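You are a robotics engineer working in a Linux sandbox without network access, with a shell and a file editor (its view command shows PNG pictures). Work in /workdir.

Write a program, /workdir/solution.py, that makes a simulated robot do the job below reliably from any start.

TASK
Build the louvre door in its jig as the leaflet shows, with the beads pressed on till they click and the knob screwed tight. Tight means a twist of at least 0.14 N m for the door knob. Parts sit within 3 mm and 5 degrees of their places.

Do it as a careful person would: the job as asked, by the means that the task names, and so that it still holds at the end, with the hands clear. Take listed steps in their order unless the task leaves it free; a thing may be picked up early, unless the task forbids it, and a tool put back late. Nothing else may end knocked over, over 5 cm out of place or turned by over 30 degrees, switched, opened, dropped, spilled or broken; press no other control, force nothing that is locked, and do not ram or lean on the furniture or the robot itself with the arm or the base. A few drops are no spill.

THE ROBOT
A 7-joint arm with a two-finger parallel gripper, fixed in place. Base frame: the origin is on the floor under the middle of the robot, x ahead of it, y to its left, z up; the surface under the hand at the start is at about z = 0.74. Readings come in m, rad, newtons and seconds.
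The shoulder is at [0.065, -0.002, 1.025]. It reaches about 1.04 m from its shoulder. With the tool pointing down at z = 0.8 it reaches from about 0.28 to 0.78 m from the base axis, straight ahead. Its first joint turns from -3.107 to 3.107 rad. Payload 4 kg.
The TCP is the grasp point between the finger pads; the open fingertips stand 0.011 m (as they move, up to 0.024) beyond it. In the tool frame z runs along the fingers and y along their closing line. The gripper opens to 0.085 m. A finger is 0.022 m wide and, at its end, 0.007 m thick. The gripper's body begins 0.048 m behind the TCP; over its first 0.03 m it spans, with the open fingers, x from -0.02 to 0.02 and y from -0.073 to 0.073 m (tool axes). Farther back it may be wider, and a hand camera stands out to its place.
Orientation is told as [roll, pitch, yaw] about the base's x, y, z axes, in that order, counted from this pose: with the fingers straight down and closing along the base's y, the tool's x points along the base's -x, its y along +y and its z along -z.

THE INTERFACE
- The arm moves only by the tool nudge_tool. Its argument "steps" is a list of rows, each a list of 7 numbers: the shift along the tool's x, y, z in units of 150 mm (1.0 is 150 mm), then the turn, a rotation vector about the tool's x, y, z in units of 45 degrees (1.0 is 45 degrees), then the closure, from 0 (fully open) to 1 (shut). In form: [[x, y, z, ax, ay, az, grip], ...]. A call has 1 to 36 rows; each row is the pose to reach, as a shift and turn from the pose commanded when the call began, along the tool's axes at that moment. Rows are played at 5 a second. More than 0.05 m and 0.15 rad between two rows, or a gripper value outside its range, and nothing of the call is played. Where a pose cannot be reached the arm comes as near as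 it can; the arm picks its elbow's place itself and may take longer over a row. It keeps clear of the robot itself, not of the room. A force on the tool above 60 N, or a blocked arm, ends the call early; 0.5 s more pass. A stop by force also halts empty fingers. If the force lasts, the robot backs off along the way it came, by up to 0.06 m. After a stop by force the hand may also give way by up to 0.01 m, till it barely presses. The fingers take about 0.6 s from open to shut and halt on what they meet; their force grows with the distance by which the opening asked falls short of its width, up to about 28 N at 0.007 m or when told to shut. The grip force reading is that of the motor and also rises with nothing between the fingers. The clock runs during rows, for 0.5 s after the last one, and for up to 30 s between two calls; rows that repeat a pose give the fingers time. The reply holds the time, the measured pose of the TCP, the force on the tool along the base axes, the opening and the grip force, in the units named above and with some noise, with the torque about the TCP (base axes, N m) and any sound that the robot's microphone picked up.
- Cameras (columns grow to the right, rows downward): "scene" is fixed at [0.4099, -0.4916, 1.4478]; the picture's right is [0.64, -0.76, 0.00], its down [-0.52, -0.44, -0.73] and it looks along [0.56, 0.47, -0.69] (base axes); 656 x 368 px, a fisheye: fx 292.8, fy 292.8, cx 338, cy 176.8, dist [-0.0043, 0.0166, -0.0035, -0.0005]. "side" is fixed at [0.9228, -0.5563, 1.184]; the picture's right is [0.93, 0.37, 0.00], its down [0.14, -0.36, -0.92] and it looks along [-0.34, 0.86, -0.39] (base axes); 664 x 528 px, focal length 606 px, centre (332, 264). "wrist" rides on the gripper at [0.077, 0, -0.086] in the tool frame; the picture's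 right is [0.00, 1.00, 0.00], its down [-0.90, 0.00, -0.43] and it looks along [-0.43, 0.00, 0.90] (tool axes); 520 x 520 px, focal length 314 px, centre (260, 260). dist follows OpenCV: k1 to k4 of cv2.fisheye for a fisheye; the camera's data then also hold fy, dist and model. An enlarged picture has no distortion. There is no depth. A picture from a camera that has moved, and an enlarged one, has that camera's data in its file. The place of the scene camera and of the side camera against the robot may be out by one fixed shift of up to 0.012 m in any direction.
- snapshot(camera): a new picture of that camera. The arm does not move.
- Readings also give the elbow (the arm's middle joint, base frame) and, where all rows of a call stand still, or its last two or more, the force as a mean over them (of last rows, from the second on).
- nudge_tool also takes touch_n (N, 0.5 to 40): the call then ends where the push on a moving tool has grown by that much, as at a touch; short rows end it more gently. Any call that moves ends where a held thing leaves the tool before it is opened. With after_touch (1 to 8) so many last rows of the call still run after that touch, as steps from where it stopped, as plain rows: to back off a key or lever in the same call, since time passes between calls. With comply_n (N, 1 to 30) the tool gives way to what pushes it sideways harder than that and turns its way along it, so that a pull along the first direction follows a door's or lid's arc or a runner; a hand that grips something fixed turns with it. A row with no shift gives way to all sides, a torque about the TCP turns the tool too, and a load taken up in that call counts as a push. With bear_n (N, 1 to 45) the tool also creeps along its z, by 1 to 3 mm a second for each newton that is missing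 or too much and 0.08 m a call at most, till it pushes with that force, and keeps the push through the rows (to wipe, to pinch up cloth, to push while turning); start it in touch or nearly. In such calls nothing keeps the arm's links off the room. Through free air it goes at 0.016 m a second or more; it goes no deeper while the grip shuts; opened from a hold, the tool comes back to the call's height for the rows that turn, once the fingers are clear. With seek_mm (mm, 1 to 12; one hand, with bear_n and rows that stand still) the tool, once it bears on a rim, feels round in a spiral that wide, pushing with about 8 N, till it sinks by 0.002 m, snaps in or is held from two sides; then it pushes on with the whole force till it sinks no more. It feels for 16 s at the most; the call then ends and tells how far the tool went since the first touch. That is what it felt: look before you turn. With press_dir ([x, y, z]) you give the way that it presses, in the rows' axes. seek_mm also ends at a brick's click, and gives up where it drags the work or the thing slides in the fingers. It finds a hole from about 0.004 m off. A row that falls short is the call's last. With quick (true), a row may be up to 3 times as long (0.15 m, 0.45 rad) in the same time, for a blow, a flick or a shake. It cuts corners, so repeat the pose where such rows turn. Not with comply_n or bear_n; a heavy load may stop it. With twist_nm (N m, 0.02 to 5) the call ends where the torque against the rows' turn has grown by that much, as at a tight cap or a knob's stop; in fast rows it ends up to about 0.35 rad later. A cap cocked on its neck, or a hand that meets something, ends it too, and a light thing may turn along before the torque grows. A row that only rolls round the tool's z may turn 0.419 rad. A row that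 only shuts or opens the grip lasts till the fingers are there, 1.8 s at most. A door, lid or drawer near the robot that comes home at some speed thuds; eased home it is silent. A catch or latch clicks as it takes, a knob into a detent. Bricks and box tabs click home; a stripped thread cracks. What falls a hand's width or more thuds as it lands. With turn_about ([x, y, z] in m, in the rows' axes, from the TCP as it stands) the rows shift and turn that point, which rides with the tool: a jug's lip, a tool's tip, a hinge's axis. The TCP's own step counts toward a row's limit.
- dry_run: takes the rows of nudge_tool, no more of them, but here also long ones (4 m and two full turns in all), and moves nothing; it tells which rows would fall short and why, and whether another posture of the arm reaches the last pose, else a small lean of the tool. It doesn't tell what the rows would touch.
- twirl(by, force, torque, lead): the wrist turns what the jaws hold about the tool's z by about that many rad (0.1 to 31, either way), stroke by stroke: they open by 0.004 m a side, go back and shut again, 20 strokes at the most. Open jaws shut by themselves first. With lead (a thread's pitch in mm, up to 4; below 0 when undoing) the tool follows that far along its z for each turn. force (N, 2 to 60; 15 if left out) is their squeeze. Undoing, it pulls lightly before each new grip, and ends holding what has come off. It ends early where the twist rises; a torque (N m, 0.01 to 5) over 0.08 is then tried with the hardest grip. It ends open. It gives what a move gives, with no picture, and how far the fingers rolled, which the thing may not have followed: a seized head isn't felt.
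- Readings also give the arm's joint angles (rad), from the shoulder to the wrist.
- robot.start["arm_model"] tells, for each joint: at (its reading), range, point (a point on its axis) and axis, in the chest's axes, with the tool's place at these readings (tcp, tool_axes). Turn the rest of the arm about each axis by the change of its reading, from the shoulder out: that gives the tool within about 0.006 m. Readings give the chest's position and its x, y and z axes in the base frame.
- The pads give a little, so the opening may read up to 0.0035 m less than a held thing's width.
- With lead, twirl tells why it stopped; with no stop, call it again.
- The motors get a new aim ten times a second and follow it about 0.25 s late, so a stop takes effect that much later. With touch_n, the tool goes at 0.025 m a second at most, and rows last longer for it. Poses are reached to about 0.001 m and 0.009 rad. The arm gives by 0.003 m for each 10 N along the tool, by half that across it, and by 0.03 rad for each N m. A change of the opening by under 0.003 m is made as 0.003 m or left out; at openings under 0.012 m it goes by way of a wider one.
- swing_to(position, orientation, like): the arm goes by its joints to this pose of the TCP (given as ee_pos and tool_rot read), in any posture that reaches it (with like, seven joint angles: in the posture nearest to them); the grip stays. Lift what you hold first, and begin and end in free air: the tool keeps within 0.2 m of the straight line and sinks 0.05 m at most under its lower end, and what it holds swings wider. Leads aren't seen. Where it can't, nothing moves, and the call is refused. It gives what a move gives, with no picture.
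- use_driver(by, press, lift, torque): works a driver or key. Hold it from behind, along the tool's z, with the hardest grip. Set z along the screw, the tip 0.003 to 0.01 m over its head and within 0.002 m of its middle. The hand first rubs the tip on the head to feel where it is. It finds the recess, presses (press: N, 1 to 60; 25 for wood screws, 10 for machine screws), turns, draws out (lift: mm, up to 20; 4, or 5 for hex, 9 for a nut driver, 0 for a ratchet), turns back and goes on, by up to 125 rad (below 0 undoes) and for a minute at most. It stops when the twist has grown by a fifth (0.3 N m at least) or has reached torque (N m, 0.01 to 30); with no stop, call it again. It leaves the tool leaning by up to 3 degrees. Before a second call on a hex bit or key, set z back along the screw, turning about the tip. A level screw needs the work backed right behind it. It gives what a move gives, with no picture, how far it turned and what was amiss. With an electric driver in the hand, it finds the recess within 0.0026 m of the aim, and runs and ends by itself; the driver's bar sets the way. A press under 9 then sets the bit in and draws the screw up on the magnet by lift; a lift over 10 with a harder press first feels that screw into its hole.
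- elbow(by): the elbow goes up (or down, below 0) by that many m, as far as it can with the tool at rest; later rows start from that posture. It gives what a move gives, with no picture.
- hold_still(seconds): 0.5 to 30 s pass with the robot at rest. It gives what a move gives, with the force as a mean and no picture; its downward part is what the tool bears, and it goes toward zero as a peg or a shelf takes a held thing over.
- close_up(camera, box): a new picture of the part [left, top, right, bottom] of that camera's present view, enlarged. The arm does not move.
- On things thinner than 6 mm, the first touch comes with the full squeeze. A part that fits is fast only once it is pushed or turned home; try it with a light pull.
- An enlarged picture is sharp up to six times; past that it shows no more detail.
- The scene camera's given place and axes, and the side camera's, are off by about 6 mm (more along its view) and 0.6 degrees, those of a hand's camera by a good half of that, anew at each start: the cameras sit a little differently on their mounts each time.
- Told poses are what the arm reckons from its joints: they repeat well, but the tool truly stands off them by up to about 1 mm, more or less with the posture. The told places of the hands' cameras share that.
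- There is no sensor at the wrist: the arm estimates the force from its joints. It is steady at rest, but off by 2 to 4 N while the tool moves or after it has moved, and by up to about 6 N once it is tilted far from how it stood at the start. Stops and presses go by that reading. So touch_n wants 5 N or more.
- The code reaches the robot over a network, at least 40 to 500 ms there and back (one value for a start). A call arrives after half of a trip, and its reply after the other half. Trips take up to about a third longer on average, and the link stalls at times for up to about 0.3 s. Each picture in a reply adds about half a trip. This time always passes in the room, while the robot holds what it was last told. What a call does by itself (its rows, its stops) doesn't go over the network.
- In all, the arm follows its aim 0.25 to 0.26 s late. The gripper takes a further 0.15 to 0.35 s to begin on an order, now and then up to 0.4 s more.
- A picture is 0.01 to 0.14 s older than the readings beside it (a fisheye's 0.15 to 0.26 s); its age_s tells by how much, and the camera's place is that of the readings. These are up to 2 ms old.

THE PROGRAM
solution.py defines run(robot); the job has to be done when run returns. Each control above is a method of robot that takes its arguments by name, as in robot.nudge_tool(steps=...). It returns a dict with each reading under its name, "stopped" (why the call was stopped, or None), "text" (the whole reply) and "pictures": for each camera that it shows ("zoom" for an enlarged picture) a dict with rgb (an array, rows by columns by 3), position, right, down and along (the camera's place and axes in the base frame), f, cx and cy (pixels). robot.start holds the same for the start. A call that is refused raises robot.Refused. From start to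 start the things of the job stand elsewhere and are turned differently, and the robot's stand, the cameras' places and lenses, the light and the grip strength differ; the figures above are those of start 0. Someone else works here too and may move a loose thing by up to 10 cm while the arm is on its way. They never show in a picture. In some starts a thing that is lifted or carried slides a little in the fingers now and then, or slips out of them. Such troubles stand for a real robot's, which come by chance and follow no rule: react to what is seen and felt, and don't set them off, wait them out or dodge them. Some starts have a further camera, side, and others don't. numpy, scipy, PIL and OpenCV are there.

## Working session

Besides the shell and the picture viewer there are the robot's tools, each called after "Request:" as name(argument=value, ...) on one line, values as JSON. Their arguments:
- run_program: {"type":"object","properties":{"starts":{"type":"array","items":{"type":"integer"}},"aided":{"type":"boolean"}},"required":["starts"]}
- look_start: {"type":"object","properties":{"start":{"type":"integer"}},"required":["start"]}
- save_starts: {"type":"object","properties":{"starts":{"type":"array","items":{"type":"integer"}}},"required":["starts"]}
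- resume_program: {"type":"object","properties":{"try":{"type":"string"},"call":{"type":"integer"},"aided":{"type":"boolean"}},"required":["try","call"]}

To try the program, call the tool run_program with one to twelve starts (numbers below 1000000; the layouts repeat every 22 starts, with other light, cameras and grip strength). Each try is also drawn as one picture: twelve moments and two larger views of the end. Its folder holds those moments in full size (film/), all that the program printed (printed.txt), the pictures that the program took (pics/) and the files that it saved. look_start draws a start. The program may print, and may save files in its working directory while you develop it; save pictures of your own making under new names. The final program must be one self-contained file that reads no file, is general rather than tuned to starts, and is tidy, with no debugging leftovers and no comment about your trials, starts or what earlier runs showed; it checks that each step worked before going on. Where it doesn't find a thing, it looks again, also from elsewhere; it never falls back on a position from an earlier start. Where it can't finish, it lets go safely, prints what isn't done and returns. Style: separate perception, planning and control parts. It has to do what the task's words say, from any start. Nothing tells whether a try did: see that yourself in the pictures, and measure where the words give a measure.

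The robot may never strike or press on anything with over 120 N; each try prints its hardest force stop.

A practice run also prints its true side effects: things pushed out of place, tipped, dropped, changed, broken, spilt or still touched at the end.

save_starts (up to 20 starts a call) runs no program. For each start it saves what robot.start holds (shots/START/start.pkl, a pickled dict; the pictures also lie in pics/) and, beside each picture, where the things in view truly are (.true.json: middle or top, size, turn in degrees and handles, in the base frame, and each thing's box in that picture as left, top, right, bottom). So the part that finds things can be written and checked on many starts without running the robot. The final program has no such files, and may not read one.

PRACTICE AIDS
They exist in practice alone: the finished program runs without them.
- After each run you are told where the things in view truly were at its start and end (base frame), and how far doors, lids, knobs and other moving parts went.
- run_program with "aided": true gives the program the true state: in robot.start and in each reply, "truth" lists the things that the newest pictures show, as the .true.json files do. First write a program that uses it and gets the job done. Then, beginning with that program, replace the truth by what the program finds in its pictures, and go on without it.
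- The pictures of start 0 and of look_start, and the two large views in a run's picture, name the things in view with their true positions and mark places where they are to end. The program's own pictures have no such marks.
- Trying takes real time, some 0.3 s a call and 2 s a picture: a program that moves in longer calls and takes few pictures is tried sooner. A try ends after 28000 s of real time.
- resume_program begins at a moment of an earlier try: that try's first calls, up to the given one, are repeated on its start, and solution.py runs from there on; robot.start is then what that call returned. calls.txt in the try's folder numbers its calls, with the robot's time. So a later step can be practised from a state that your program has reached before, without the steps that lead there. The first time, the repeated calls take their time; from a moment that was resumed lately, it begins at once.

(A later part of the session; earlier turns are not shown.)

```bash
cd /workdir && cat dev/src/20_perception.py dev/src/22_fit.py
```

```text
# ======================================================================================
# Perception
# ======================================================================================

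class Optics:
    """What has been learnt about the hand camera: its error of mounting and its colours."""

    def __init__(self):
        self.mount_error = np.eye(4)
        self.table_colour = None


class View:
    """One picture of the hand camera."""

    def __init__(self, picture, gap, optics):
        self.rgb = np.ascontiguousarray(picture['rgb'][..., :3])
        self.focal, self.centre = picture['f'], np.array([picture['cx'], picture['cy']]) - 0.5
        axes = Rotation.from_matrix(np.column_stack([picture[k] for k in ('right', 'down', 'along')])).as_matrix()
        self.told = frame(1000 * np.asarray(picture['position']), axes)
        self.optics = optics
        self.hidden = np.zeros(self.rgb.shape[:2], np.uint8)
        for solid in finger_solids(gap):
            self.paint(self.hidden, self.pixels(apply(inv(CAMERA_MOUNT @ optics.mount_error), solid)))
        self.hidden[[0, 1, -2, -1]] = self.hidden[:, [0, 1, -2, -1]] = 1

    @property
    def pose(self):
        return self.told @ self.optics.mount_error

    @property
    def hand(self):
        """The pose of the tool when the picture was taken."""
        return self.told @ inv(CAMERA_MOUNT)

    def pixels(self, local):
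        return self.focal * local[..., :2] / np.maximum(local[..., 2:], 5) + self.centre

    def project(self, points):
        return self.pixels(apply(inv(self.pose), points))

    def scale(self, points):
        """Pixels per millimetre at these points."""
        return self.focal / np.maximum(apply(inv(self.pose), points)[..., 2], 5)

    def sample(self, pixels, image=None, border=0):
        flat = np.asarray(pixels, np.float32).reshape(-1, pixels.shape[-2], 2)
        image = self.rgb.astype(np.float32) if image is None else image
        values = cv2.remap(image, flat, None, cv2.INTER_LINEAR, borderValue=(border,) * 4)
        return values.reshape(pixels.shape[:-1] + image.shape[2:])

    def covered(self, screens=()):
        """The mask of the pixels that the hand or these things take up."""
        mask = self.hidden.copy()
        for thing in screens:
            for solid in thing.shape.solids:
                corners = apply(thing.pose, solid)
                self.paint(mask, self.project(corners), 1 + 0.8 * self.scale(corners.mean(0)))
        return mask

    @staticmethod
    def paint(mask, pixels, margin=0):
        hull = cv2.convexHull(np.clip(pixels, -30000, 30000).round().astype(np.int32))
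        cv2.fillConvexPoly(mask, hull, 1)
        if margin:
            cv2.polylines(mask, [hull], True, 1, int(min(2 * margin + 1, 200)))


# ---- materials and the plan view -----------------------------------------------------

MATERIALS = ('table', 'wood', 'walnut', 'steel', 'brass', 'paper', 'light')


def log_colour(view):
    red, green, blue = cv2.split(np.log(cv2.GaussianBlur(view.rgb.astype(np.float32), (0, 0), 0.7) + 6))
    return np.dstack([red - green, blue - green, green])


def is_green(colours):
    return (colours[..., 0] < -0.07) & (colours[..., 1] < 0) & (colours[..., 2] > 4)


def table_colour(views):
    """The median colour of the green table top, or None where too little of it shows."""
    colours = np.vstack([log_colour(view)[view.hidden == 0][::7] for view in views])
    green = colours[is_green(colours)]
    return np.median(green, axis=0) if len(green) > 1500 else None


def materials(view):
    """For each pixel, how much it looks like each of MATERIALS (0 to 1)."""
    reference, own = view.optics.table_colour.copy(), table_colour([view])
    if own is not None:
        reference[2] = own[2]
    warm, blue, light = cv2.split((log_colour(view) - reference).astype(np.float32))
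    yellow = warm - blue + 0.2 * ramp(view.rgb[..., 0].astype(np.float32), 245, 253) * ramp(blue, 0.02, -0.03)
    bright = ramp(light, -0.2, 0.02)
    return np.dstack([ramp(warm, 0.17, 0.09) * ramp(abs(blue), 0.15, 0.09) * ramp(light, -1.2, -0.9),
                      ramp(yellow, 0.28, 0.38) * bright,
                      ramp(warm, 0.17, 0.27) * ramp(light, 0.05, -0.08) * ramp(blue, -0.2, -0.1),
                      ramp(blue, 0.1, 0.16) * ramp(warm, 0.32, 0.25),
                      ramp(blue, -0.25, -0.38) * ramp(light, -0.3, 0),
                      ramp(yellow, 0.36, 0.3) * ramp(warm, 0.1, 0.17) * bright,
                      ramp(light, -0.8, 0.6)]).astype(np.float32)


class PlanView:
    """The materials that some pictures show in a level plane, seen as from straight above."""

    CELL = 2.0

    def __init__(self, views, height, low, high, screens=()):
        self.height, self.origin = height, np.asarray(low[:2], float)
        x, y = np.meshgrid(*[np.arange(a, b, self.CELL) for a, b in zip(low[:2], high[:2])])
        points = np.dstack([x, y, np.full_like(x, height)])
        total, weights = np.zeros(x.shape + (len(MATERIALS),), np.float32), np.zeros(x.shape, np.float32)
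        for view in views:
            if not hasattr(view, 'materials'):
                view.materials = materials(view)
            pixels, eye = view.project(points), view.pose[:3, 3]
            steepness = (eye[2] - height) / norm(points - eye)
            weight = (view.sample(pixels, view.covered(screens), 1) == 0) * (steepness > 0.5) * steepness ** 12
            total += weight[..., None] * np.dstack([view.sample(pixels, view.materials[..., :4].copy()),
                                                    view.sample(pixels, view.materials[..., 4:].copy())])
            weights += weight
        self.layers = {name: total[..., k] / np.maximum(weights, 1e-9) for k, name in enumerate(MATERIALS)}
        self.layers['seen'] = (weights > 0).astype(np.float32)

    def cells(self, points):
        return (np.asarray(points)[..., :2] - self.origin) / self.CELL

    def places(self, mask, stride=2):
        return np.argwhere(mask[::stride, ::stride])[:, ::-1] * stride * self.CELL + self.origin

    def erase(self, thing, margin=2):
        """Takes a thing that is already known out of the plan."""
        mask = np.zeros(self.layers['seen'].shape, np.uint8)
        View.paint(mask, self.cells(apply(thing.pose, box(*zip(thing.shape.low, thing.shape.high)))), margin / self.CELL)
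        for name in ('wood', 'walnut', 'brass', 'paper'):
            self.layers[name][mask > 0] = 0

    def scores(self, pattern, places, yaws):
        """How well the pattern matches at each yaw (rows) and place (columns)."""
        result = np.zeros((len(yaws), len(places)), np.float32)
        cells = self.cells(places).astype(np.float32)
        for row, yaw in zip(result, yaws):
            axes = turn(z=yaw)[:2, :2] / self.CELL
            for layer, weight, points in pattern.zones:
                where = cells[:, None] + (points @ axes.T).astype(np.float32)
                row += weight * cv2.remap(self.layers[layer], where, None, cv2.INTER_LINEAR).mean(1)
        return result

    def find(self, pattern, count, within=None):
        """The best matches of a pattern as (score, level pose at the table's height)."""
        layer, _, points = pattern.zones[0]
        seeds = cv2.blur(self.layers[layer], (pattern.blur, pattern.blur)) > 0.25
        places = self.places(seeds if within is None else seeds & within)[:30000]
        yaws = np.arange(0, pattern.period, min(pattern.period, np.degrees(7 / norm(points).max())))
        if not len(places):
            return []
        scores, found = self.scores(pattern, places, yaws), []
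        while len(found) < count and scores.max() > 0.7 * pattern.least:
            row, column = np.unravel_index(scores.argmax(), scores.shape)
            near = places[column] + grid(span(-5, 5, 1), span(-5, 5, 1))
            turns = yaws[row] + np.linspace(-1, 1, 9) * pattern.period / len(yaws)
            fine = self.scores(pattern, near, turns)
            row, column = np.unravel_index(fine.argmax(), fine.shape)
            pose = shift(*near[column], TABLE_Z) @ turn(z=turns[row])
            if fine.max() > pattern.least:
                found.append((fine.max(), pose))
            local = apply(inv(pose), np.c_[places, np.full(len(places), TABLE_Z)])[:, :2]
            scores[:, (abs(local) < abs(points).max(0) + 10).all(1)] = 0
        return found


class Pattern:
    """How a thing looks from above: zones of (layer, weight, points), the first of them its body."""

    def __init__(self, height, period, least, blur, *zones):
        self.height, self.period, self.least, self.blur, self.zones = height, period, least, blur, zones


def bar_pattern(layer, height, length, width, least):
    """A bar of this half length and half width with something else around it."""
    along, across = span(6 - length, length - 6, 12), span(4 - width, width - 4, 12)
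    return Pattern(height, 180, least, 5, (layer, 0.6, grid(along, across)),
                   (layer, 0.4, grid((4 - length, length - 4), across)),
                   (layer, -0.5, grid(along, (-width - 6, width + 6))),
                   (layer, -0.5, grid((-length - 7, length + 7), across)))


def ring(radius, count=12, centres=((0, 0),)):
    angles = np.arange(count) * 2 * np.pi / count
    return np.vstack([centre + radius * np.c_[np.cos(angles), np.sin(angles)] for centre in np.asarray(centres)])


JIG_PATTERN = Pattern(15, 180, 0.5, 15, ('steel', 0.5, grid(span(-110, 110, 28), span(-58, 58, 29))),
                      ('steel', 0.5, np.vstack([grid(span(-120, 120, 30), (-120, 120)), grid((-178, 178), span(-60, 60, 20))])),
                      ('steel', -1, np.vstack([grid(span(-120, 120, 30), (-73, 73)), grid((-126, 126), span(-60, 60, 20))])))
STILE_PATTERN = bar_pattern('wood', 26, 168, 20, 0.55)
RAIL_PATTERN = bar_pattern('wood', 30, 110, 21, 0.55)
BEAD_PATTERN = bar_pattern('walnut', 28, 122, 12, 0.5)
RACK_PATTERN = Pattern(41, 180, 0.55, 15, ('wood', 0.3, grid(span(-40, 40, 20), RACK_Y)),
                       ('wood', 0.8, grid((-69, 69), RACK_Y)), ('wood', -0.8, grid((-69, 69), RACK_Y[1:] - 13)),
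                       ('wood', -0.4, grid((-79, 79), RACK_Y)))
BLOCK_PATTERN = Pattern(22, 90, 0.6, 9, ('wood', 0.8, np.vstack([ring(8, 4), ring(18, 4), ring(28, 4), box(29, 29, 0)[::2, :2]])),
                        ('walnut', 0.6, ring(1.5, 4, PEG_HOLES)),
                        ('wood', -1, np.vstack([grid((-40, 40), span(-30, 30, 15)), grid(span(-30, 30, 15), (-40, 40))])))
KNOB_PATTERN = Pattern(24, 30, 0.55, 3, ('wood', 0.5, np.vstack([ring(5), ring(12)])), ('brass', 0.6, ring(11)),
                       ('wood', -0.7, ring(22, 24)), ('paper', -1, ring(30, 24)))
LEAFLET_PATTERN = Pattern(0, 360, 0.55, 3, ('paper', 0.8, grid(span(-200, 200, 16), [5])),
                          ('paper', -0.8, grid(span(-200, 200, 16), [-5])),
                          ('paper', 0.2, grid((-204, 204), (4, 8))), ('paper', -0.2, grid((-222, 222), (0, 4))))
# ---- fitting a shape to the edges in pictures ----------------------------------------

OUTLINE, NOTCH, SPOT = range(3)


def along_edges(view, pose, starts, ends, pitch=6):
    """Points along these edges of a shape: (points, their edge's index, share of a full sample)."""
    length = norm(view.project(apply(pose, ends)) - view.project(apply(pose, starts)))
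    counts = np.clip(np.round(length / pitch), 1, 300).astype(int)
    edge = np.repeat(np.arange(len(starts)), counts)
    part = np.concatenate([(np.arange(n) + 0.5) / n for n in counts])
    return starts[edge] + part[:, None] * (ends - starts)[edge], edge, np.minimum(length / pitch, 1)[edge]


def normals_in_picture(view, pose, starts, ends, beside):
    """Unit normals of these edges in the picture, pointing away from the points `beside` them."""
    a, b, c = (view.project(apply(pose, points)) for points in (starts, ends, beside))
    normals = (b - a)[:, ::-1] * (1, -1) / np.maximum(norm(b - a), 1e-9)[:, None]
    return normals * np.where(((c - a) * normals).sum(1) > 0, -1, 1)[:, None]


class Edges:
    """Samples of the edges that a shape at some pose should show in one picture."""

    def __init__(self, view, shape, pose, covered):
        self.view = view
        groups = self.outline(shape, pose) + self.marks(shape, pose)
        points, normals, weights, kinds = (np.concatenate(column) for column in zip(*groups))
        pixels = view.project(apply(pose, points))
        clear = view.sample(pixels[:, None] + normals[:, None] * [[-2], [0], [2]], covered, 1).max(1) == 0
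        self.points, self.normals, self.weights, self.kinds = points[clear], normals[clear], weights[clear], kinds[clear]
        self.pixels = pixels[clear]
        self.scale = view.scale(apply(pose, self.points))
        self.covered = covered

    def outline(self, shape, pose):
        hulls, groups = [], []
        for solid in shape.solids:
            pixels = self.view.project(apply(pose, solid))
            starts = solid[cv2.convexHull(pixels.astype(np.float32), returnPoints=False).ravel()]
            ends = np.roll(starts, -1, axis=0)
            normals = normals_in_picture(self.view, pose, starts, ends, np.tile(solid.mean(0), (len(starts), 1)))
            hulls.append((starts, ends, normals, (normals * self.view.project(apply(pose, starts))).sum(1)))
        for own in hulls:
            points, edge, weights = along_edges(self.view, pose, own[0], own[1])
            outside = self.view.project(apply(pose, points)) + 0.5 * own[2][edge]
            keep = np.ones(len(points), bool)
            for other in hulls:
                keep &= (outside @ other[2].T > other[3]).any(1)
            groups.append((points[keep], own[2][edge][keep], weights[keep], np.full(keep.sum(), OUTLINE)))
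        return groups

    def marks(self, shape, pose):
        """Notches and the rims of spots; their normals point to the brighter side."""
        if apply(inv(pose), self.view.pose[:3, 3])[2] < shape.high[2] + 20:
            return []
        lines = [(NOTCH, a, b, np.add(a, dark)) for a, b, dark in shape.notches]
        for centre, radius, sign in shape.spots:
            rim = centre + np.c_[ring(radius / np.cos(np.pi / 24), 24), np.zeros(24)]
            lines += [(SPOT, a, b, a + sign * (a - centre)) for a, b in zip(rim, np.roll(rim, -1, axis=0))]
        if not lines:
            return []
        kinds, starts, ends, darker = (np.array(column) for column in zip(*lines))
        points, edge, weights = along_edges(self.view, pose, starts, ends, pitch=3)
        return [(points, normals_in_picture(self.view, pose, starts, ends, darker)[edge], weights, kinds[edge])]

    def responses(self, reach):
        """Offsets along the normals (pixels), and how much each looks like the edge expected."""
        half = np.ceil(reach * np.median(self.scale) + 1.5)
        steps = np.arange(-half - 4, half + 4.1, 0.5)
        across = self.pixels[:, None] + self.normals[:, None] * steps[:, None]
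        tangents = self.normals[:, None, ::-1] * (1, -1)
        colours = np.mean([self.view.sample(across + k * tangents) for k in (-1.2, 0, 1.2)], axis=0)
        slope = 2 * gaussian_filter1d(colours, 2, axis=1, order=1)
        inside = np.roll(gaussian_filter1d(colours, 2, axis=1), 5, axis=1) + 6
        warm = np.log(inside[..., 0] / inside[..., 2]) - self.view.optics.table_colour[:2] @ (1, -1)
        response = np.where((self.kinds == OUTLINE)[:, None], norm(slope) * (0.2 + 0.8 * ramp(warm, 0.1, 0.25)),
                            np.maximum(slope.sum(2), 0) / np.sqrt(3))
        response /= 20 + gaussian_filter1d(colours.mean(2), 4, axis=1) / 8
        response *= self.view.sample(across, self.covered, 1) == 0
        return steps[8:-8], response[:, 8:-8]

    def measure(self, reach):
        """Finds for each sample the edge within `reach` millimetres of it."""
        self.targets = self.strength = np.zeros(len(self.points))
        if not len(self.points):
            return self
        steps, response = self.responses(reach)
        peaks = (response >= np.roll(response, 1, 1)) & (response > np.roll(response, -1, 1))
        peaks[:, [0, -1]] = False
        merit = peaks * np.sqrt(response) * np.exp(-0.7 * (steps / steps[-1]) ** 2)
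        rows, best = np.arange(len(merit)), np.clip(merit.argmax(1), 1, len(steps) - 2)
        before, peak, after = (response[rows, best + k] for k in (-1, 0, 1))
        found = steps[best] + 0.25 * np.clip((after - before) / np.maximum(2 * peak - before - after, 1e-6), -1, 1)
        self.targets = (self.pixels * self.normals).sum(1) + found
        self.strength = ramp(peak, 0.07, 0.3) * (merit.max(1) > 0)
        return self

    def misses(self, pose):
        """Distances (mm) of the samples from the edges found, were the shape at this pose."""
        return ((self.view.project(apply(pose, self.points)) * self.normals).sum(1) - self.targets) / self.scale

    def residuals(self, pose, tolerance):
        """The misses, weighted so that a least-squares fit heeds far-off edges little."""
        spread = np.hypot(tolerance, 0.35 / self.scale)
        misses = self.misses(pose) / spread
        weight = self.weights * self.strength * np.where(self.kinds == SPOT, 2, 1)
        return np.sign(misses) * np.sqrt(weight * np.log1p(misses ** 2))

    def agreement(self, pose):
        """For each sample, whether a clear edge lies where the pose has it."""
        return ramp(self.strength, 0.1, 0.4) * (abs(self.misses(pose)) < np.hypot(0.45, 0.9 / self.scale))


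class Fit:
    """The pose at which a shape matches some pictures best, starting from a guess.

    `freedom` tells how far each of the pose's six numbers may be off, in the shape's own axes about `pivot`.
    """

    def __init__(self, views, shape, guess, freedom, reach=4.0, screens=(), pivot=(0, 0, 0)):
        self.shape, self.pose = shape, guess
        freedom, amounts = np.asarray(freedom, float), np.zeros(6)
        covers = [view.covered(screens) for view in views]
        about, back = guess @ shift(*pivot), inv(shift(*pivot))

        def posed(values):
            return about @ offset(values * freedom) @ back

        for step in (reach, reach, reach / 2, min(reach / 2, 1.2), 0.7, 0.5):
            self.edges = [Edges(v, shape, self.pose, c).measure(step) for v, c in zip(views, covers)]
            amounts = least_squares(
                lambda values: np.concatenate([values] + [e.residuals(posed(values), step / 4) for e in self.edges]),
                amounts, method='lm', max_nfev=60, diff_step=None).x
            self.pose = posed(amounts)
        self.weights = np.concatenate([e.weights for e in self.edges])
        self.kinds = np.concatenate([e.kinds for e in self.edges])
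        self.agreed = np.concatenate([e.agreement(self.pose) for e in self.edges])

    def support(self, *kinds):
        """The share of the edges in view (of these kinds) that the pictures bear out."""
        weights = self.weights * (np.isin(self.kinds, kinds) if kinds else 1)
        return float(weights @ self.agreed / (weights.sum() + 3))


def best_fit(views, guesses, freedom, **options):
    """The best of the fits that start from these things."""
    fits = [Fit(views, guess.shape, guess.pose, freedom, **options) for guess in guesses]
    return max(fits, key=lambda fit: fit.support() + fit.support(NOTCH, SPOT))


def calibrate(views, guess):
    """Finds the camera's error of mounting from pictures of the empty jig; returns the jig's pose and the fit's error."""
    optics = views[0].optics
    poses = [Fit([view], JIG, guess, (8, 8, 3, 1, 1, 2), reach=8).pose for view in views]
    freedom, values = np.array([4, 4, 4, 0.5, 0.5, 0.5, 10, 10, 1, 0.05, 0.05, 3]), np.zeros(12)
    for reach in (1.5, 0.8):
        edges = [Edges(view, JIG, pose, view.hidden).measure(reach) for view, pose in zip(views, poses)]

        def residuals(values, tolerance):
            optics.mount_error = offset((values * freedom)[:6])
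            pose = guess @ offset((values * freedom)[6:])
            return np.concatenate([3 * values] + [e.residuals(pose, tolerance) * np.where(e.kinds == SPOT, 1, 0.4)
                                                  for e in edges])

        for tolerance in (5, 0.5):
            values = least_squares(residuals, values, args=(tolerance,), method='lm').x
        residuals(values, 1)
        poses = [guess @ offset((values * freedom)[6:])] * len(views)
    misses = np.concatenate([e.misses(poses[0])[e.strength > 0.3] for e in edges])
    return poses[0], np.median(abs(misses)) if len(misses) > 100 else np.inf
```

```bash
cd /workdir && cat dev/src/24_scene.py dev/src/30_planning.py dev/src/32_grips.py dev/src/40_control.py
```

```text
# ---- finding the things on the table -------------------------------------------------

def table_outline(views):
    """The corners of the table top."""
    plan = PlanView(views, TABLE_Z, (-500, -1300), (1400, 1300))
    green = cv2.morphologyEx((plan.layers['table'] > 0.7).astype(np.uint8), cv2.MORPH_OPEN, np.ones((5, 5)))
    count, labels, stats, _ = cv2.connectedComponentsWithStats(cv2.dilate(green, np.ones((9, 9))))
    if count < 2:
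        raise Setback('the table is not in view')
    top = plan.places((labels == 1 + stats[1:, cv2.CC_STAT_AREA].argmax()) & (green > 0))
    return cv2.boxPoints(cv2.minAreaRect(top.astype(np.float32))).astype(float)


def search(views, pattern, count, table, known=(), near=None, radius=330):
    """Level poses at which these pictures show the pattern on the table, leaving out what is known."""
    low, high = table.min(0) - 40, table.max(0) + 40
    if near is not None:
        low, high = near[:2] - radius, near[:2] + radius
    plan = PlanView(views, TABLE_Z + pattern.height, low, high, [t for t in known if t.shape is LEAFLET])
    within = np.zeros(plan.layers['seen'].shape, np.uint8)
    View.paint(within, plan.cells(table + 0.06 * (table.mean(0) - table)))
    for thing in known:
        if thing.shape is not LEAFLET:
            plan.erase(thing)
    return [pose for _, pose in plan.find(pattern, count, within > 0)]


def shows_table(view):
    """Whether the green table top shows in the middle third of the picture."""
    return is_green(np.array_split(log_colour(view), 3, axis=1)[1]).mean() > 0.06


def clutter(views, table, known):
    """Places on the table that are neither bare nor taken up by a known thing."""
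    plans = [PlanView([view], TABLE_Z, table.min(0), table.max(0)) for view in views]
    taken = np.max([plan.layers['table'] for plan in plans], axis=0) < 0.5
    places = plans[0].places(cv2.erode(taken.astype(np.uint8), np.ones((5, 5))), 4)
    for thing in known:
        local = apply(inv(thing.pose), np.c_[places, np.full(len(places), TABLE_Z)])
        places = places[((local < thing.shape.low - 12) | (local > thing.shape.high + 12))[:, :2].any(1)]
    return places


def ways_to_lie(shape, pose):
    """What a part may be that a pattern has found at this level pose."""
    if shape in (KNOB_STILE, PLAIN_STILE):
        return [Thing(stile, pose @ shift(x) @ turn(z=yaw))
                for stile in (KNOB_STILE, PLAIN_STILE) for yaw in (0, 180) for x in (-4, 4)]
    return [Thing(shape, pose @ shift(z=25 if shape is BEAD else 0))]
# ======================================================================================
# Planning
# ======================================================================================

SHOULDER = np.array([60.0, 0.0, 1025.0])
UPPER_ARM, FOREARM, HAND = 420.8, 314.3, 309.5
DOWNWARD = turn(x=180)                  # the tool pointing down, its camera towards +x


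def polar(pose):
    """A pose as azimuth, radius and height about the shoulder, the tool's lean (two numbers) and its twist."""
    away = pose[:3, 3] - SHOULDER
    axes = turn(z=-heading(away)) @ frame(axes=pose[:3, :3])
    hinge = np.cross((0, 0, -1), axes[:3, 2])
    lean = hinge / max(norm(hinge), 1e-9) * np.degrees(np.arctan2(norm(hinge), -axes[2, 2]))
    return np.array([heading(away), norm(away[:2]), pose[2, 3], *lean[:2], heading((turn(*-lean) @ axes)[:2, 0])])


def from_polar(values):
    azimuth, radius, height, lean_x, lean_y, twist = values
    return (shift(*SHOULDER[:2]) @ turn(z=azimuth) @ shift(radius, 0, height)
            @ turn(lean_x, lean_y) @ turn(z=twist) @ DOWNWARD)


def reachable(pose, slack=6.0):
    """Whether the arm gets there with its elbow up and no joint at its end."""
    wrist = pose[:3, 3] - HAND * pose[:3, 2] - SHOULDER
    distance = norm(wrist)
    if not 270 < distance < UPPER_ARM + FOREARM - slack or norm(wrist[:2]) < 215:
        return False
    bend = np.arccos((FOREARM ** 2 + distance ** 2 - UPPER_ARM ** 2) / (2 * FOREARM * distance))
    forearm = turn(z=heading(wrist)) @ turn(y=np.degrees(bend - np.arcsin(wrist[2] / distance)))
    return forearm[:3, 0] @ pose[:3, 2] > np.cos(np.radians(108)) and abs(polar(pose)[5]) < 150


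def steps_between(start, end, length, angle):
    step = difference(start, end)
    return max(norm(step[:3]) / length, norm(step[3:]) / angle)


def straight(start, end, length, angle=5.0):
    """Poses along the straight way, without its start."""
    count = max(1, int(np.ceil(steps_between(start, end, length, angle))))
    return [start @ offset(difference(start, end) * k / count) for k in range(1, count + 1)]


def sweep(stations, length=42.0, angle=6.5):
    """Poses along the way through these polar stations, starting and ending gently."""
    fine = [a + (b - a) * t for a, b in zip(stations, stations[1:]) for t in np.arange(10) / 10] + [stations[-1]]
    poses = [from_polar(values) for values in fine]
    way = np.cumsum([0] + [steps_between(a, b, length, angle) + 1e-6 for a, b in zip(poses, poses[1:])])
    count = int(np.ceil(way[-1])) + 2
    pace = np.minimum(np.minimum(np.arange(1, count + 1), np.arange(count, 0, -1)) / 3 + 1 / 6, 1)
    marks = np.cumsum(pace) / pace.sum() * way[-1]
    return [from_polar([np.interp(mark, way, column) for column in np.array(fine).T]) for mark in marks]


class World:
    """What is known to stand on the table."""

    def __init__(self):
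        self.things = []
        self.table = None               # the corners of its top
        self.clutter = None             # places on it where something unknown stands

    def all(self, *shapes):
        return [thing for thing in self.things if thing.shape in shapes]

    def add(self, shape, pose):
        self.things.append(Thing(shape, pose))
        return self.things[-1]

    def bare(self, points):
        """How far these points keep from the table's edge and from the clutter, seen from above."""
        sides = ConvexHull(self.table).equations
        inside = -(points[:, :2] @ sides[:, :2].T + sides[:, 2]).max()
        return min(inside, cKDTree(self.clutter).query(points[:, :2])[0].min()) if inside > 0 else inside

    def clearance(self, points, ignore=(), table=True):
        """How far these points keep from the table and the things on it (50 at the most)."""
        least = min(50.0, points[:, 2].min() - TABLE_Z) if table else 50.0
        for thing in self.things:
            if thing not in ignore:
                local = apply(inv(thing.pose), points)
                local = local[((local > thing.shape.low - least) & (local < thing.shape.high + least)).all(1)]
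                if len(local):
                    least = min(least, thing.shape.distance(local).min())
        return least

    def route(self, start, twist, goal, body, ignore=()):
        """The lowest clear way for these points of the tool frame; `twist` is the last joint's angle."""
        first, last = polar(start), polar(goal)
        first[5] = twist + wrap(first[5] - twist)
        needed = min([14.0] + [self.clearance(apply(pose, body), ignore) - 1.5 for pose in (start, goal)])
        if self.clearance(apply(goal, body), ignore) < 1:
            raise Setback('the place to go to is taken')
        ways = [[first, last]]
        for rise, radius in itertools.product((0, 25, 60, 120, 200, 300), (1000, 620, 520, 420, 330)):
            top = max(first[2], last[2]) + rise
            ways.append([first] + [np.r_[end[0], min(end[1], radius), top, end[3:]] for end in (first, last)] + [last])
        for stations in ways:
            poses = sweep(stations)
            if all((abs(first[5]) > 145 or reachable(pose, 1)) and self.clearance(apply(pose, body), ignore) >= needed
                   for pose in sweep(stations, 20, 4)):
                return poses
        raise Setback('no clear way')

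    def viewpoint(self, target, distance, yaw, gap, lean=0.0, slant=10.0):
        """A clear tool pose from which the camera sees the target, `slant` degrees off the tool's axis."""
        azimuth = heading(target - SHOULDER)
        for more, farther, aside in itertools.product((0, 8, 16, 24, 32, 42, 52), (0, 50), (0, 180, 90, -90)):
            axes = turn(z=azimuth) @ turn(y=-lean - more) @ turn(z=yaw + aside - azimuth) @ DOWNWARD
            ray = (distance + farther) * np.array([-np.sin(np.radians(slant)), 0, np.cos(np.radians(slant))])
            pose = shift(*target) @ axes @ shift(*-(ray + CAMERA_MOUNT[:3, 3]))
            if reachable(pose, 12) and self.clearance(apply(pose, hand_points(gap))) > 18:
                return pose
        raise Setback('no place to look from')
# ---- grips ---------------------------------------------------------------------------

class Grip:
    """A way to take a part: the tool's pose in the part's frame, and the opening to come in with."""

    def __init__(self, shape, place, low, opening, yaw, pitch=0, roll=0, skew=0):
        tips = low + 11 * abs(sin(pitch)) + (opening / 2 + 7) * abs(sin(roll))
        self.opening = opening
        self.pose = (shift(place, 0, tips) @ turn(z=yaw + skew) @ turn(x=roll) @ turn(y=pitch) @ DOWNWARD
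                     @ shift(z=-fingertip(shape.width)))
        self.grasp = inv(self.pose) @ shift(place) @ turn(z=skew) @ shift(-place)     # the part in the shut hand


class Hold:
    """How a kind of part is taken. The best values come first in each list."""

    def __init__(self, places, lows, openings, lift, yaws=(0, 180)):
        self.places = places            # along the part
        self.lows = lows                # height of the fingertips over its underside
        self.openings, self.lift, self.yaws = openings, lift, yaws

    def grips(self, rough):
        """(cost, arguments of Grip), the cheapest first. Rough grips only serve to move a part to a better spot."""
        def either(*sizes):
            return sorted({sign * size for size in sizes for sign in (1, -1)})

        leans = itertools.product(either(0, 10, 20), [0], [0])
        if rough:
            leans = itertools.product(either(*range(0, 71, 10)), either(0, 9, 18), either(0, 12, 24))
        options = itertools.product(self.places, self.lows if rough else self.lows[:1], self.openings, self.yaws, leans)
        return sorted((abs(place) / 30 + 1.5 * self.lows.index(low) + 0.5 * self.openings.index(opening)
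                       + abs(pitch) / 12 + abs(roll) / 5 + abs(skew) / 8, (place, low, opening, yaw, pitch, roll, skew))
                      for place, low, opening, yaw, (pitch, roll, skew) in options)


ALL_ROUND = tuple(range(0, 360, 45))
STILE_HOLD = Hold((0, -20, 20, -40, 40, -65, 65), (14, 6, 24), (64, 56, 49, 74), 45)
HOLDS = {KNOB_STILE: STILE_HOLD, PLAIN_STILE: STILE_HOLD,
         RAIL: Hold((0, -25, 25, -50, 50, -70, 70), (14, 6), (62, 52, 74), 45),
         PEG: Hold((0,), (30,), (22, 16), 35, ALL_ROUND),
         SLAT: Hold((0, -15, 15), (21,), (15, 13), 40),
         BEAD: Hold((-28, 28, -50, 50, -75, 75), (1.2, -3), (42, 33, 52), 30),
         KNOB: Hold((0,), (15,), (52, 42), 30, ALL_ROUND)}
BACK_OFF = 50.0                         # how far from a grip the hand stops for a last look


def choose_grip(world, thing, goals=None):
    """The best (grip, goal) that takes a part to one of these poses; without goals, any grip that lifts it."""
    hold, best = HOLDS[thing.shape], (np.inf, None, None)
    for cost, arguments in hold.grips(rough=goals is None):
        if cost > best[0]:
            break
        grip = Grip(thing.shape, *arguments)
        tool, hand = thing.pose @ grip.pose, hand_points(grip.opening)
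        if not (reachable(tool) and reachable(shift(z=hold.lift) @ tool, 2) and reachable(tool @ shift(z=-BACK_OFF))):
            continue
        ways = [apply(tool @ shift(z=-back), hand) for back in (0, 12, 25, BACK_OFF)]
        room = min(world.clearance(np.vstack(ways), [thing]), thing.shape.distance(apply(grip.pose, hand)).min())
        if room < 1:
            continue
        cost += 3 * ramp(room, 5, 1) + (polar(tool)[5] / 110) ** 2
        for goal in [None] if goals is None else goals:
            total = cost
            if goal is not None:
                there = goal @ grip.pose
                if not reachable(there) or world.clearance(apply(there, hand_points(thing.shape.width)), [thing]) < 0:
                    continue
                total += (polar(there)[5] / 110) ** 2
            if total < best[0]:
                best = (total, grip, goal)
    return best[1:]


def choose_spot(world, thing, grasp, goals):
    """A pose on the bare table, as high and as tilted as now, where the hand can leave a part and take it well."""
    tool, body = thing.pose @ inv(grasp), thing.shape.skin()
    options = []
    for azimuth, radius, twist in grid(range(-80, 101, 6), (640, 580, 520, 460, 700), (0, 30, -30, 60, -60, 90, -90)):
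        pose = from_polar([azimuth, radius, tool[2, 3], 0, 0, 0]) @ inv(DOWNWARD)
        pose = pose @ turn(z=twist - heading(tool[:3, 1]) - 90) @ frame(axes=tool[:3, :3]) @ grasp
        outline = apply(pose, body)
        room = min(world.clearance(outline, [thing], table=False), world.bare(outline))
        if room > 12 and reachable(pose @ inv(grasp)):
            options.append((abs(radius - 620) / 60 + abs(twist) / 45 + (45 - min(room, 45)) / 6, len(options), pose))
    for _, _, pose in sorted(options):
        there = pose @ inv(grasp)
        if world.clearance(apply(there, hand_points(thing.shape.width + 25)), [thing]) > 1:
            return pose
    raise Setback(f'no free spot for the {thing.shape.name}')
# ======================================================================================
# Control
# ======================================================================================

class Arm:
    """Moves the tool to poses in the base frame, as the hand camera tells that frame."""

    def __init__(self, robot):
        self.robot, self.reply = robot, robot.start
        self.optics = Optics()
        self.bias = (np.eye(4), np.eye(4))      # before and after a reading, to make it the camera's account
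        self.aim = self.pose                    # the pose last commanded
        self.closure = 1 - min(self.gap / FULL_GAP, 1)
        self.held = None                        # the part in the hand, with its pose in the tool frame

    @property
    def pose(self):
        axes = Rotation.from_euler('xyz', self.reply['tool_rot']).as_matrix() @ np.diag([-1, 1, -1])
        return self.bias[0] @ frame(1000 * np.asarray(self.reply['ee_pos']), axes) @ self.bias[1]

    @property
    def gap(self):
        return 1000 * self.reply['finger_gap']

    @property
    def force(self):
        return np.asarray(self.reply.get('mean force', self.reply['force']), float)

    @property
    def twist(self):
        return np.degrees(self.reply['joint angles'][6])

    def rows(self, poses):
        return [[*map(float, difference(self.aim, pose) / (150, 150, 150, 45, 45, 45)), float(self.closure)]
                for pose in poses]

    def play(self, poses, rest=1, **options):
        """Goes through the poses; False where the robot has stopped before the last of them."""
        poses = list(poses) + [poses[-1]] * rest
        while poses:
            count = 1
            while count < min(36, len(poses)) and norm(difference(self.aim, poses[count])[3:]) < 130:
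                count += 1
            self.reply = self.robot.nudge_tool(steps=self.rows(poses[:count]), **options)
            if self.reply['stopped'] or 'out of reach' in self.reply['text']:
                self.aim = self.stopping_place([self.aim] + poses[:count])
                return False
            self.aim, poses = poses[count - 1], poses[count:]
        return True

    def stopping_place(self, poses):
        """The pose that stays commanded after a call through these poses has been cut short."""
        row = re.search(r'row (\d+)', self.reply['stopped'] or '')
        if not row or "row's line" not in self.reply['stopped']:
            return self.pose
        end = min(int(row[1]), len(poses) - 1)
        while end > 1 and steps_between(poses[end - 1], poses[end], 0.1, 0.1) < 1:
            end -= 1
        step, gone = difference(poses[end - 1], poses[end]), difference(poses[end - 1], self.pose)
        return poses[end - 1] @ offset(step * (gone[:3] @ step[:3]) / max(step[:3] @ step[:3], 0.01))

    def line(self, goal, step=20.0, rest=1, **options):
        return self.play(straight(self.aim, goal, step), rest, **options)

    def touch(self, *goals, force=7.0, step=3.0):
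        """Goes slowly through these poses; True where it has met something on the way."""
        legs = zip((self.aim, *goals), goals)
        return not self.play([pose for a, b in legs for pose in straight(a, b, step, 1.5)], touch_n=force)

    def travel(self, world, goal, ignore=()):
        """Goes to a pose by a clear way."""
        body = hand_points(self.gap)
        if self.held:
            body = np.vstack([body, apply(self.held.pose, self.held.shape.skin())])
        if not self.play(world.route(self.aim, self.twist, goal, body, ignore), rest=2):
            raise Setback('the arm was stopped on its way')
        for _ in range(3):
            if steps_between(self.aim, self.pose, 1.1, 0.6) < 1:
                self.aim = self.aim @ offset(difference(self.aim, self.pose) / 4)
                return
            self.aim = self.pose
            if norm(self.force) > 15 or not self.line(goal, 5, rest=2):
                break
        if steps_between(self.aim, self.pose, 3, 1.5) > 1 or steps_between(self.aim, goal, 1, 1) > 1:
            raise Setback('the arm has not got there')

    def set_gap(self, gap):
        self.closure = float(np.clip(1 - gap / FULL_GAP, 0, 1))
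        self.play([self.aim], rest=3)

    def look(self):
        view = View(self.robot.snapshot(camera='wrist')['pictures']['wrist'], self.gap, self.optics)
        before, after = shift(*view.hand[:3, 3] - self.pose[:3, 3]), turn(*difference(self.pose, view.hand)[3:])
        self.bias, self.aim = (before @ self.bias[0], self.bias[1] @ after), before @ self.aim @ after
        return view

    def close_up(self, view, points, margin=12.0):
        """An enlarged picture of these points; `view` is a whole picture from the present pose."""
        points = np.atleast_2d(points)
        pixels, size = view.project(points), view.rgb.shape[0]
        half = np.clip(np.ptp(pixels, axis=0).max() / 2 + margin * view.scale(points).max(), size / 12, size / 2)
        middle = np.clip((pixels.min(0) + pixels.max(0)) / 2, half, size - half)
        corner, side = np.floor(middle - half).astype(int), int(2 * half)
        reply = self.robot.close_up(camera='wrist', box=[int(v) for v in (*corner, *(corner + side))])
        return View(reply['pictures']['zoom'], self.gap, self.optics)
```

```bash
cd /workdir && cat dev/src/50_lookout.py dev/src/52_handler.py dev/src/54_builder.py
```

```text
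# ======================================================================================
# The job: looking
# ======================================================================================

LYING = (6, 6, 0.03, 0.005, 0.005, 3)   # how far a first guess may be off, for a thing that lies flat
PATTERNS = {KNOB_STILE: STILE_PATTERN, PLAIN_STILE: STILE_PATTERN, RAIL: RAIL_PATTERN, BEAD: BEAD_PATTERN,
            KNOB: KNOB_PATTERN}


class Lookout:
    """Moves the camera about and keeps the world up to date."""

    def __init__(self, arm, world):
        self.arm, self.world = arm, world

    def look_from(self, pose):
        self.arm.travel(self.world, pose)
        return self.arm.look()

    def look_at(self, target, distance, yaw=None, **options):
        yaw = heading(target - SHOULDER) if yaw is None else yaw
        return self.look_from(self.world.viewpoint(target, distance, yaw, self.arm.gap, **options))

    def survey(self, phase=0):
        """Pictures of the whole table, from an inner and an outer ring about the robot."""
        first, views, azimuths = np.clip(polar(self.arm.aim)[0] + phase, -90, 90), [], []
        for way in (np.arange(first, 125, 30), np.arange(first - 30, -125, -30)):
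            for azimuth in way:
                views.append(self.look_from(from_polar([azimuth, 410, 1150, 0, -10, 0])))
                if shows_table(views[-1]):
                    azimuths.append(azimuth)
                elif azimuths:
                    break
        for azimuth in sorted(azimuths):
            views.append(self.look_from(from_polar([azimuth, 600, 1130, 0, -33, 0])))
        return views

    def find_the_kit(self):
        """Finds the table, the jig, the holders and the parts."""
        world, views = self.world, self.survey()
        self.arm.optics.table_colour = table_colour(views)
        world.table = table_outline(views)
        for pose in search(views, LEAFLET_PATTERN, 1, world.table):
            world.add(LEAFLET, pose)
        jig = search(views, JIG_PATTERN, 1, world.table, world.things)[0] @ shift(z=BOARD)
        if jig[:3, 1] @ (jig[:3, 3] - SHOULDER) < 0:
            jig = jig @ turn(z=180)
        jig = self.gauge(jig)
        world.add(JIG, jig)
        world.add(FENCES, jig)
        for shape, pattern, count in ((RACK, RACK_PATTERN, 1), (PLAIN_STILE, STILE_PATTERN, 2), (RAIL, RAIL_PATTERN, 2),
                                      (BEAD, BEAD_PATTERN, 2), (BLOCK, BLOCK_PATTERN, 1), (KNOB, KNOB_PATTERN, 1)):
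            for pose in search(views, pattern, count, world.table, world.things):
                world.add(shape, pose @ shift(z=25 if shape is BEAD else 0))
        for y in RACK_Y:
            world.add(SLAT, world.all(RACK)[0].pose @ shift(0, y, 15))
        for x, y in PEG_HOLES:
            world.add(PEG, world.all(BLOCK)[0].pose @ shift(x, y, 6))
        world.clutter = clutter(views, world.table, world.things)
        return jig

    def gauge(self, jig):
        """Calibrates the camera on the empty jig; returns the jig's exact pose."""
        yaw = heading(jig[:3, 1])
        views = [self.look_at(apply(jig, (x, y, 10)), distance, yaw + more, lean=lean, slant=slant)
                 for x, y, distance, more, lean, slant in ((0, 70, 330, 0, 22, 10), (-158, 100, 160, 90, 0, 10),
                                                           (0, 0, 330, 90, 0, 20), (0, 0, 400, 0, 0, 8),
                                                           (158, -100, 150, 0, 0, 10), (0, 0, 330, -90, 0, 20))]
        jig, error = calibrate(views, jig)
        if error > 0.6:
            raise Setback('the jig cannot be made out')
        return jig

    def locate(self, thing):
        """Looks at a loose part from near by and corrects its pose."""
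        world, others = self.world, [other for other in self.world.things if other is not thing]
        size = max(thing.shape.high[0], 80)
        for distance, aside in ((2.4 * size, 0), (400, 0), (2.4 * size, 60), (400, -60)):
            yaw = heading(thing.position - SHOULDER) + aside
            views = [self.look_at(thing.position, distance, yaw, slant=12)]
            found = search(views, PATTERNS[thing.shape], 2, world.table, others, near=thing.position, radius=300)
            if found:
                pose = min(found, key=lambda pose: norm(pose[:3, 3] - thing.position))
                fit = best_fit(views, ways_to_lie(thing.shape, pose), LYING, screens=world.all(LEAFLET))
                thing.pose = fit.pose
                if fit.support() > 0.55 and (not fit.shape.spots or fit.support(NOTCH, SPOT) > 0.6):
                    thing.shape = fit.shape
                    return
        raise Setback(f'the {thing.shape.name} is not to be seen')
# ======================================================================================
# The job: taking, carrying and leaving parts
# ======================================================================================

IN_HAND = (3, 0.3, 2, 0.4, 3, 0.3)      # how far a part may sit off its planned place in the hand


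class Handler:
    """Takes parts up, brings them somewhere and lets go of them."""

    def __init__(self, arm, world, lookout):
        self.arm, self.world, self.lookout = arm, world, lookout

    @property
    def part_pose(self):
        return self.arm.pose @ self.arm.held.pose

    def tool_for(self, part_pose):
        return part_pose @ inv(self.arm.held.pose)

    def fetch(self, thing, goals):
        """Takes a part so that it can be set at one of these poses, and returns that one."""
        for _ in range(3):
            grip, goal = choose_grip(self.world, thing, goals)
            if grip:
                self.take(thing, grip)
                return goal
            grip, _ = choose_grip(self.world, thing)
            if not grip or thing.shape in (SLAT, PEG):
                break
            spot = choose_spot(self.world, thing, grip.grasp, goals)
            self.take(thing, grip)
            self.leave(spot)
            self.lookout.locate(thing)
        raise Setback(f'no way to take the {thing.shape.name}')

    def take(self, thing, grip):
        arm, shape = self.arm, thing.shape
        arm.set_gap(grip.opening)
        arm.travel(self.world, thing.pose @ grip.pose @ shift(z=-BACK_OFF))
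        freedom = (2, 2, 0.3, 2, 2, 0.01) if shape is PEG else (3, 3, 0.3, 0.05, 0.05, 1.5)
        fit = Fit([arm.look()], shape, thing.pose, freedom, screens=self.world.all(LEAFLET))
        if fit.support() < 0.45:
            raise Setback(f'the {shape.name} is no longer where it was')
        thing.pose = fit.pose
        tool = thing.pose @ grip.pose
        if arm.touch(tool @ shift(z=20 - BACK_OFF), tool, force=9, step=5):
            arm.line(tool @ shift(z=-BACK_OFF))
            raise Setback(f'something is in the way at the {shape.name}')
        arm.set_gap(0)
        if not -4 < arm.gap - shape.width < 3:
            arm.set_gap(grip.opening)
            arm.line(tool @ shift(z=-BACK_OFF))
            raise Setback(f'the fingers have missed the {shape.name}')
        self.world.things.remove(thing)
        self.taken = thing
        arm.held = Thing(shape, grip.grasp)
        arm.line(shift(z=HOLDS[shape].lift) @ arm.aim, 8)

    def hover(self, part_pose, *marks):
        """Brings the part to a pose and checks its place in the hand; returns pictures, with close-ups of the marks."""
        arm = self.arm
        arm.travel(self.world, self.tool_for(part_pose))
        views = [arm.look()]
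        views += [arm.close_up(views[0], points) for points in marks]
        pivot = inv(arm.held.pose)[:3, 3] - (0, 0, 12)
        fit = Fit(views, arm.held.shape, views[0].hand @ arm.held.pose, IN_HAND, reach=3, pivot=pivot)
        arm.held.pose = inv(views[0].hand) @ fit.pose
        return views

    def let_go(self, play=12, rise=BACK_OFF):
        arm, thing = self.arm, self.taken
        thing.pose, arm.held = self.part_pose, None
        self.world.things.append(thing)
        arm.set_gap(thing.shape.width + play)
        arm.line(arm.aim @ shift(z=-rise), 12)
        return thing

    def leave(self, spot):
        """Sets the part down on the table."""
        self.arm.travel(self.world, self.tool_for(shift(z=25) @ spot))
        self.arm.touch(self.tool_for(shift(z=-35) @ spot), force=6)
        return self.let_go(24)
# ======================================================================================
# The job: the leaflet's steps
# ======================================================================================

def both_ways(pose):
    return [pose, pose @ turn(z=180)]


class Builder:
    """Builds the door step by step."""

    def __init__(self, robot):
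        self.arm, self.world = Arm(robot), World()
        self.lookout = Lookout(self.arm, self.world)
        self.handler = Handler(self.arm, self.world, self.lookout)
        self.jig = None
        self.fitted = {}

    def loose(self, *shapes):
        return [thing for thing in self.world.all(*shapes) if thing not in self.fitted.values()]

    def lower(self, *part_poses, **options):
        """Moves the held part slowly through these poses; True where it has met something."""
        return self.arm.touch(*map(self.handler.tool_for, part_poses), **options)

    def height_over(self, goal):
        return difference(goal, self.handler.part_pose)[2]

    def stile(self):
        thing = min(self.loose(KNOB_STILE, PLAIN_STILE), key=lambda thing: norm(thing.position - self.jig[:3, 3]))
        self.lookout.locate(thing)
        side = -1 if thing.shape is KNOB_STILE else 1
        goal = self.handler.fetch(thing, [self.jig @ shift(y=side * STILE_Y)])
        self.handler.hover(goal @ shift(z=22))
        self.lower(goal @ shift(z=16), goal @ shift(z=5), goal @ shift(0, side * 1.0, 4.5), goal @ shift(0, side * 1.0, -7), force=12)
        if self.height_over(goal) > 1.8:
            raise Setback('the stile does not go down')
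        self.fitted[thing.shape.name] = self.handler.let_go()

    def end_first(self, entry, half, end):
        """Lets a bar into a gap that it only just fits: one end goes in and up to its wall, then the other."""
        tilt = turn(y=end * np.degrees(3.2 / half))
        return self.lower(entry @ shift(-end * 1.5, 0, 7) @ tilt, entry @ shift(-end * 1.5, 0, 0) @ tilt,
                          entry @ shift(end * 1.3, 0, 0) @ tilt, entry @ shift(end * 1.3, 0, -3.2), force=14, step=1.5)

    def rail(self, side):
        thing = min(self.loose(RAIL), key=lambda thing: norm(thing.position - SHOULDER))
        self.lookout.locate(thing)
        goal = self.handler.fetch(thing, both_ways(self.jig @ shift(side * RAIL_X) @ turn(z=90)))
        self.handler.hover(goal @ shift(z=38))
        outward = shift(*self.jig[:3, 0] * side * 1.2)
        self.end_first(outward @ goal @ shift(z=15), 66, 1)
        self.lower(outward @ goal @ shift(z=9), goal @ shift(z=5), goal @ shift(z=-8), force=14)
        if self.height_over(goal) > 1.8:
            raise Setback('the rail does not go down')
        self.fitted['rail', side] = self.handler.let_go()

    def sight(self, views, thing):
        """Corrects the pose of a part of the door by these pictures."""
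        screens = [other for other in self.fitted.values() if other is not thing and other.shape is not SLAT]
        if self.arm.held:
            screens.append(Thing(self.arm.held.shape, self.handler.part_pose))
        screens = [other for other in screens if other.position[2] + other.shape.high[2] > thing.position[2] + 35]
        fit = Fit(views, thing.shape, thing.pose, (1, 1, 0.02, 0.003, 0.003, 0.3), reach=2.5, screens=screens)
        thing.pose = fit.pose
        return fit

    def peg(self, x, y):
        thing = min(self.loose(PEG), key=lambda thing: norm(thing.position - SHOULDER))
        rail = self.fitted['rail', x]
        place = self.jig @ shift(x * RAIL_X, y * STILE_Y)
        goal = self.handler.fetch(thing, [place @ turn(z=yaw) for yaw in ALL_ROUND])
        self.sight(self.handler.hover(goal @ shift(z=44), apply(goal, [(0, 0, 30), (0, 0, 55)])), rail)
        goal[:3, 3] = min(apply(rail.pose, [(-STILE_Y, 0, 0), (STILE_Y, 0, 0)]), key=lambda hole: norm(hole - place[:3, 3]))
        self.lower(goal @ shift(z=38), goal @ shift(z=3), force=12, step=2)
        if self.height_over(goal) > 25:
            self.arm.play([self.arm.aim], bear_n=15, seek_mm=4)
        thing = self.fitted['peg', x, y] = self.handler.let_go(rise=20)
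        thing.pose = goal
        self.press(apply(goal, (0, 0, 42)), 20, 30)

    def press(self, point, over, force):
        """Presses on a point with the shut fingers."""
        arm = self.arm
        pose = shift(*point) @ frame(axes=arm.aim[:3, :3]) @ shift(z=-fingertip(0))
        arm.set_gap(0)
        arm.touch(pose @ shift(z=-over), pose @ shift(z=25), force=force)
        print('press', difference(pose, arm.pose), arm.reply['text'].splitlines()[-1][:100])
        arm.line(pose @ shift(z=-25))

    def slat(self, index):
        thing = min(self.loose(SLAT), key=lambda thing: norm(thing.position - self.jig[:3, 3]))
        slot = self.jig @ shift(SLOT_X[index], 0, 30) @ turn(y=45) @ turn(z=90)
        out = 14 if index < 8 else 26
        mouth = self.handler.fetch(thing, both_ways(slot @ shift(z=out - SLOT_DEPTH))) @ shift(z=SLOT_DEPTH - out)
        views = self.handler.hover(mouth @ shift(z=22))
        for name in ('knob stile', 'plain stile'):
            Fit(views, self.fitted[name].shape, self.fitted[name].pose, (1, 1, 0.02, 0.003, 0.003, 0.3), reach=2.5,
                screens=[Thing(SLAT, self.handler.part_pose)])
        self.end_first(mouth @ shift(z=2), 73.5, 1)
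        self.lower(mouth @ shift(z=out - SLOT_DEPTH), force=10)
        thing = self.fitted['slat', index] = self.handler.let_go(6)
        thing.pose = mouth @ shift(z=-SLOT_DEPTH)
        self.arm.look()

    def bead(self, name):
        stile, thing = self.fitted[name], min(self.loose(BEAD), key=lambda thing: norm(thing.position - SHOULDER))
        side = 1 if stile.shape is KNOB_STILE else -1
        self.lookout.locate(thing)
        seat = shift(0, side * PIN_Y, 30)
        goal = self.handler.fetch(thing, both_ways(stile.pose @ seat))
        seat = inv(stile.pose) @ goal
        self.sight(self.handler.hover(shift(*-20 * side * stile.pose[:3, 1]) @ goal @ shift(z=26)), stile)
        goal = stile.pose @ seat
        self.arm.line(self.handler.tool_for(goal @ shift(z=24)))
        self.lower(goal @ shift(z=12), goal @ shift(z=-8), force=12, step=1.5)
        if self.height_over(goal) > 5:
            self.arm.play([self.arm.aim], bear_n=12, seek_mm=3)
        thing = self.fitted['bead', name] = self.handler.let_go(rise=25)
        thing.pose = goal
        self.arm.look()
        for x in (-PIN_X, PIN_X):
            self.arm.set_gap(0)
            self.arm.line(shift(*apply(goal, (x, 0, 30))) @ frame(axes=self.arm.aim[:3, :3]) @ shift(z=-fingertip(0)))
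            self.press(apply(goal, (x, 0, 8)), 15, 40)

    def knob(self):
        stile, thing = self.fitted['knob stile'], self.loose(KNOB)[0]
        self.lookout.locate(thing)
        goal = self.handler.fetch(thing, [stile.pose @ shift(0, STUD_Y, 30) @ turn(z=yaw) for yaw in ALL_ROUND])
        self.handler.hover(goal @ shift(z=35), apply(goal, [(0, 0, 0), (0, 0, 60)]))
        self.lower(goal @ shift(z=20), goal @ shift(z=-5), force=7, step=2)
        for _ in range(3):
            self.arm.reply = self.arm.robot.twirl(by=31, force=25, torque=0.2, lead=1)
            print(self.arm.reply['text'][-420:], self.height_over(goal))
            if self.arm.reply['stopped']:
                break
        self.arm.aim = self.arm.pose
        self.handler.let_go(25)
```

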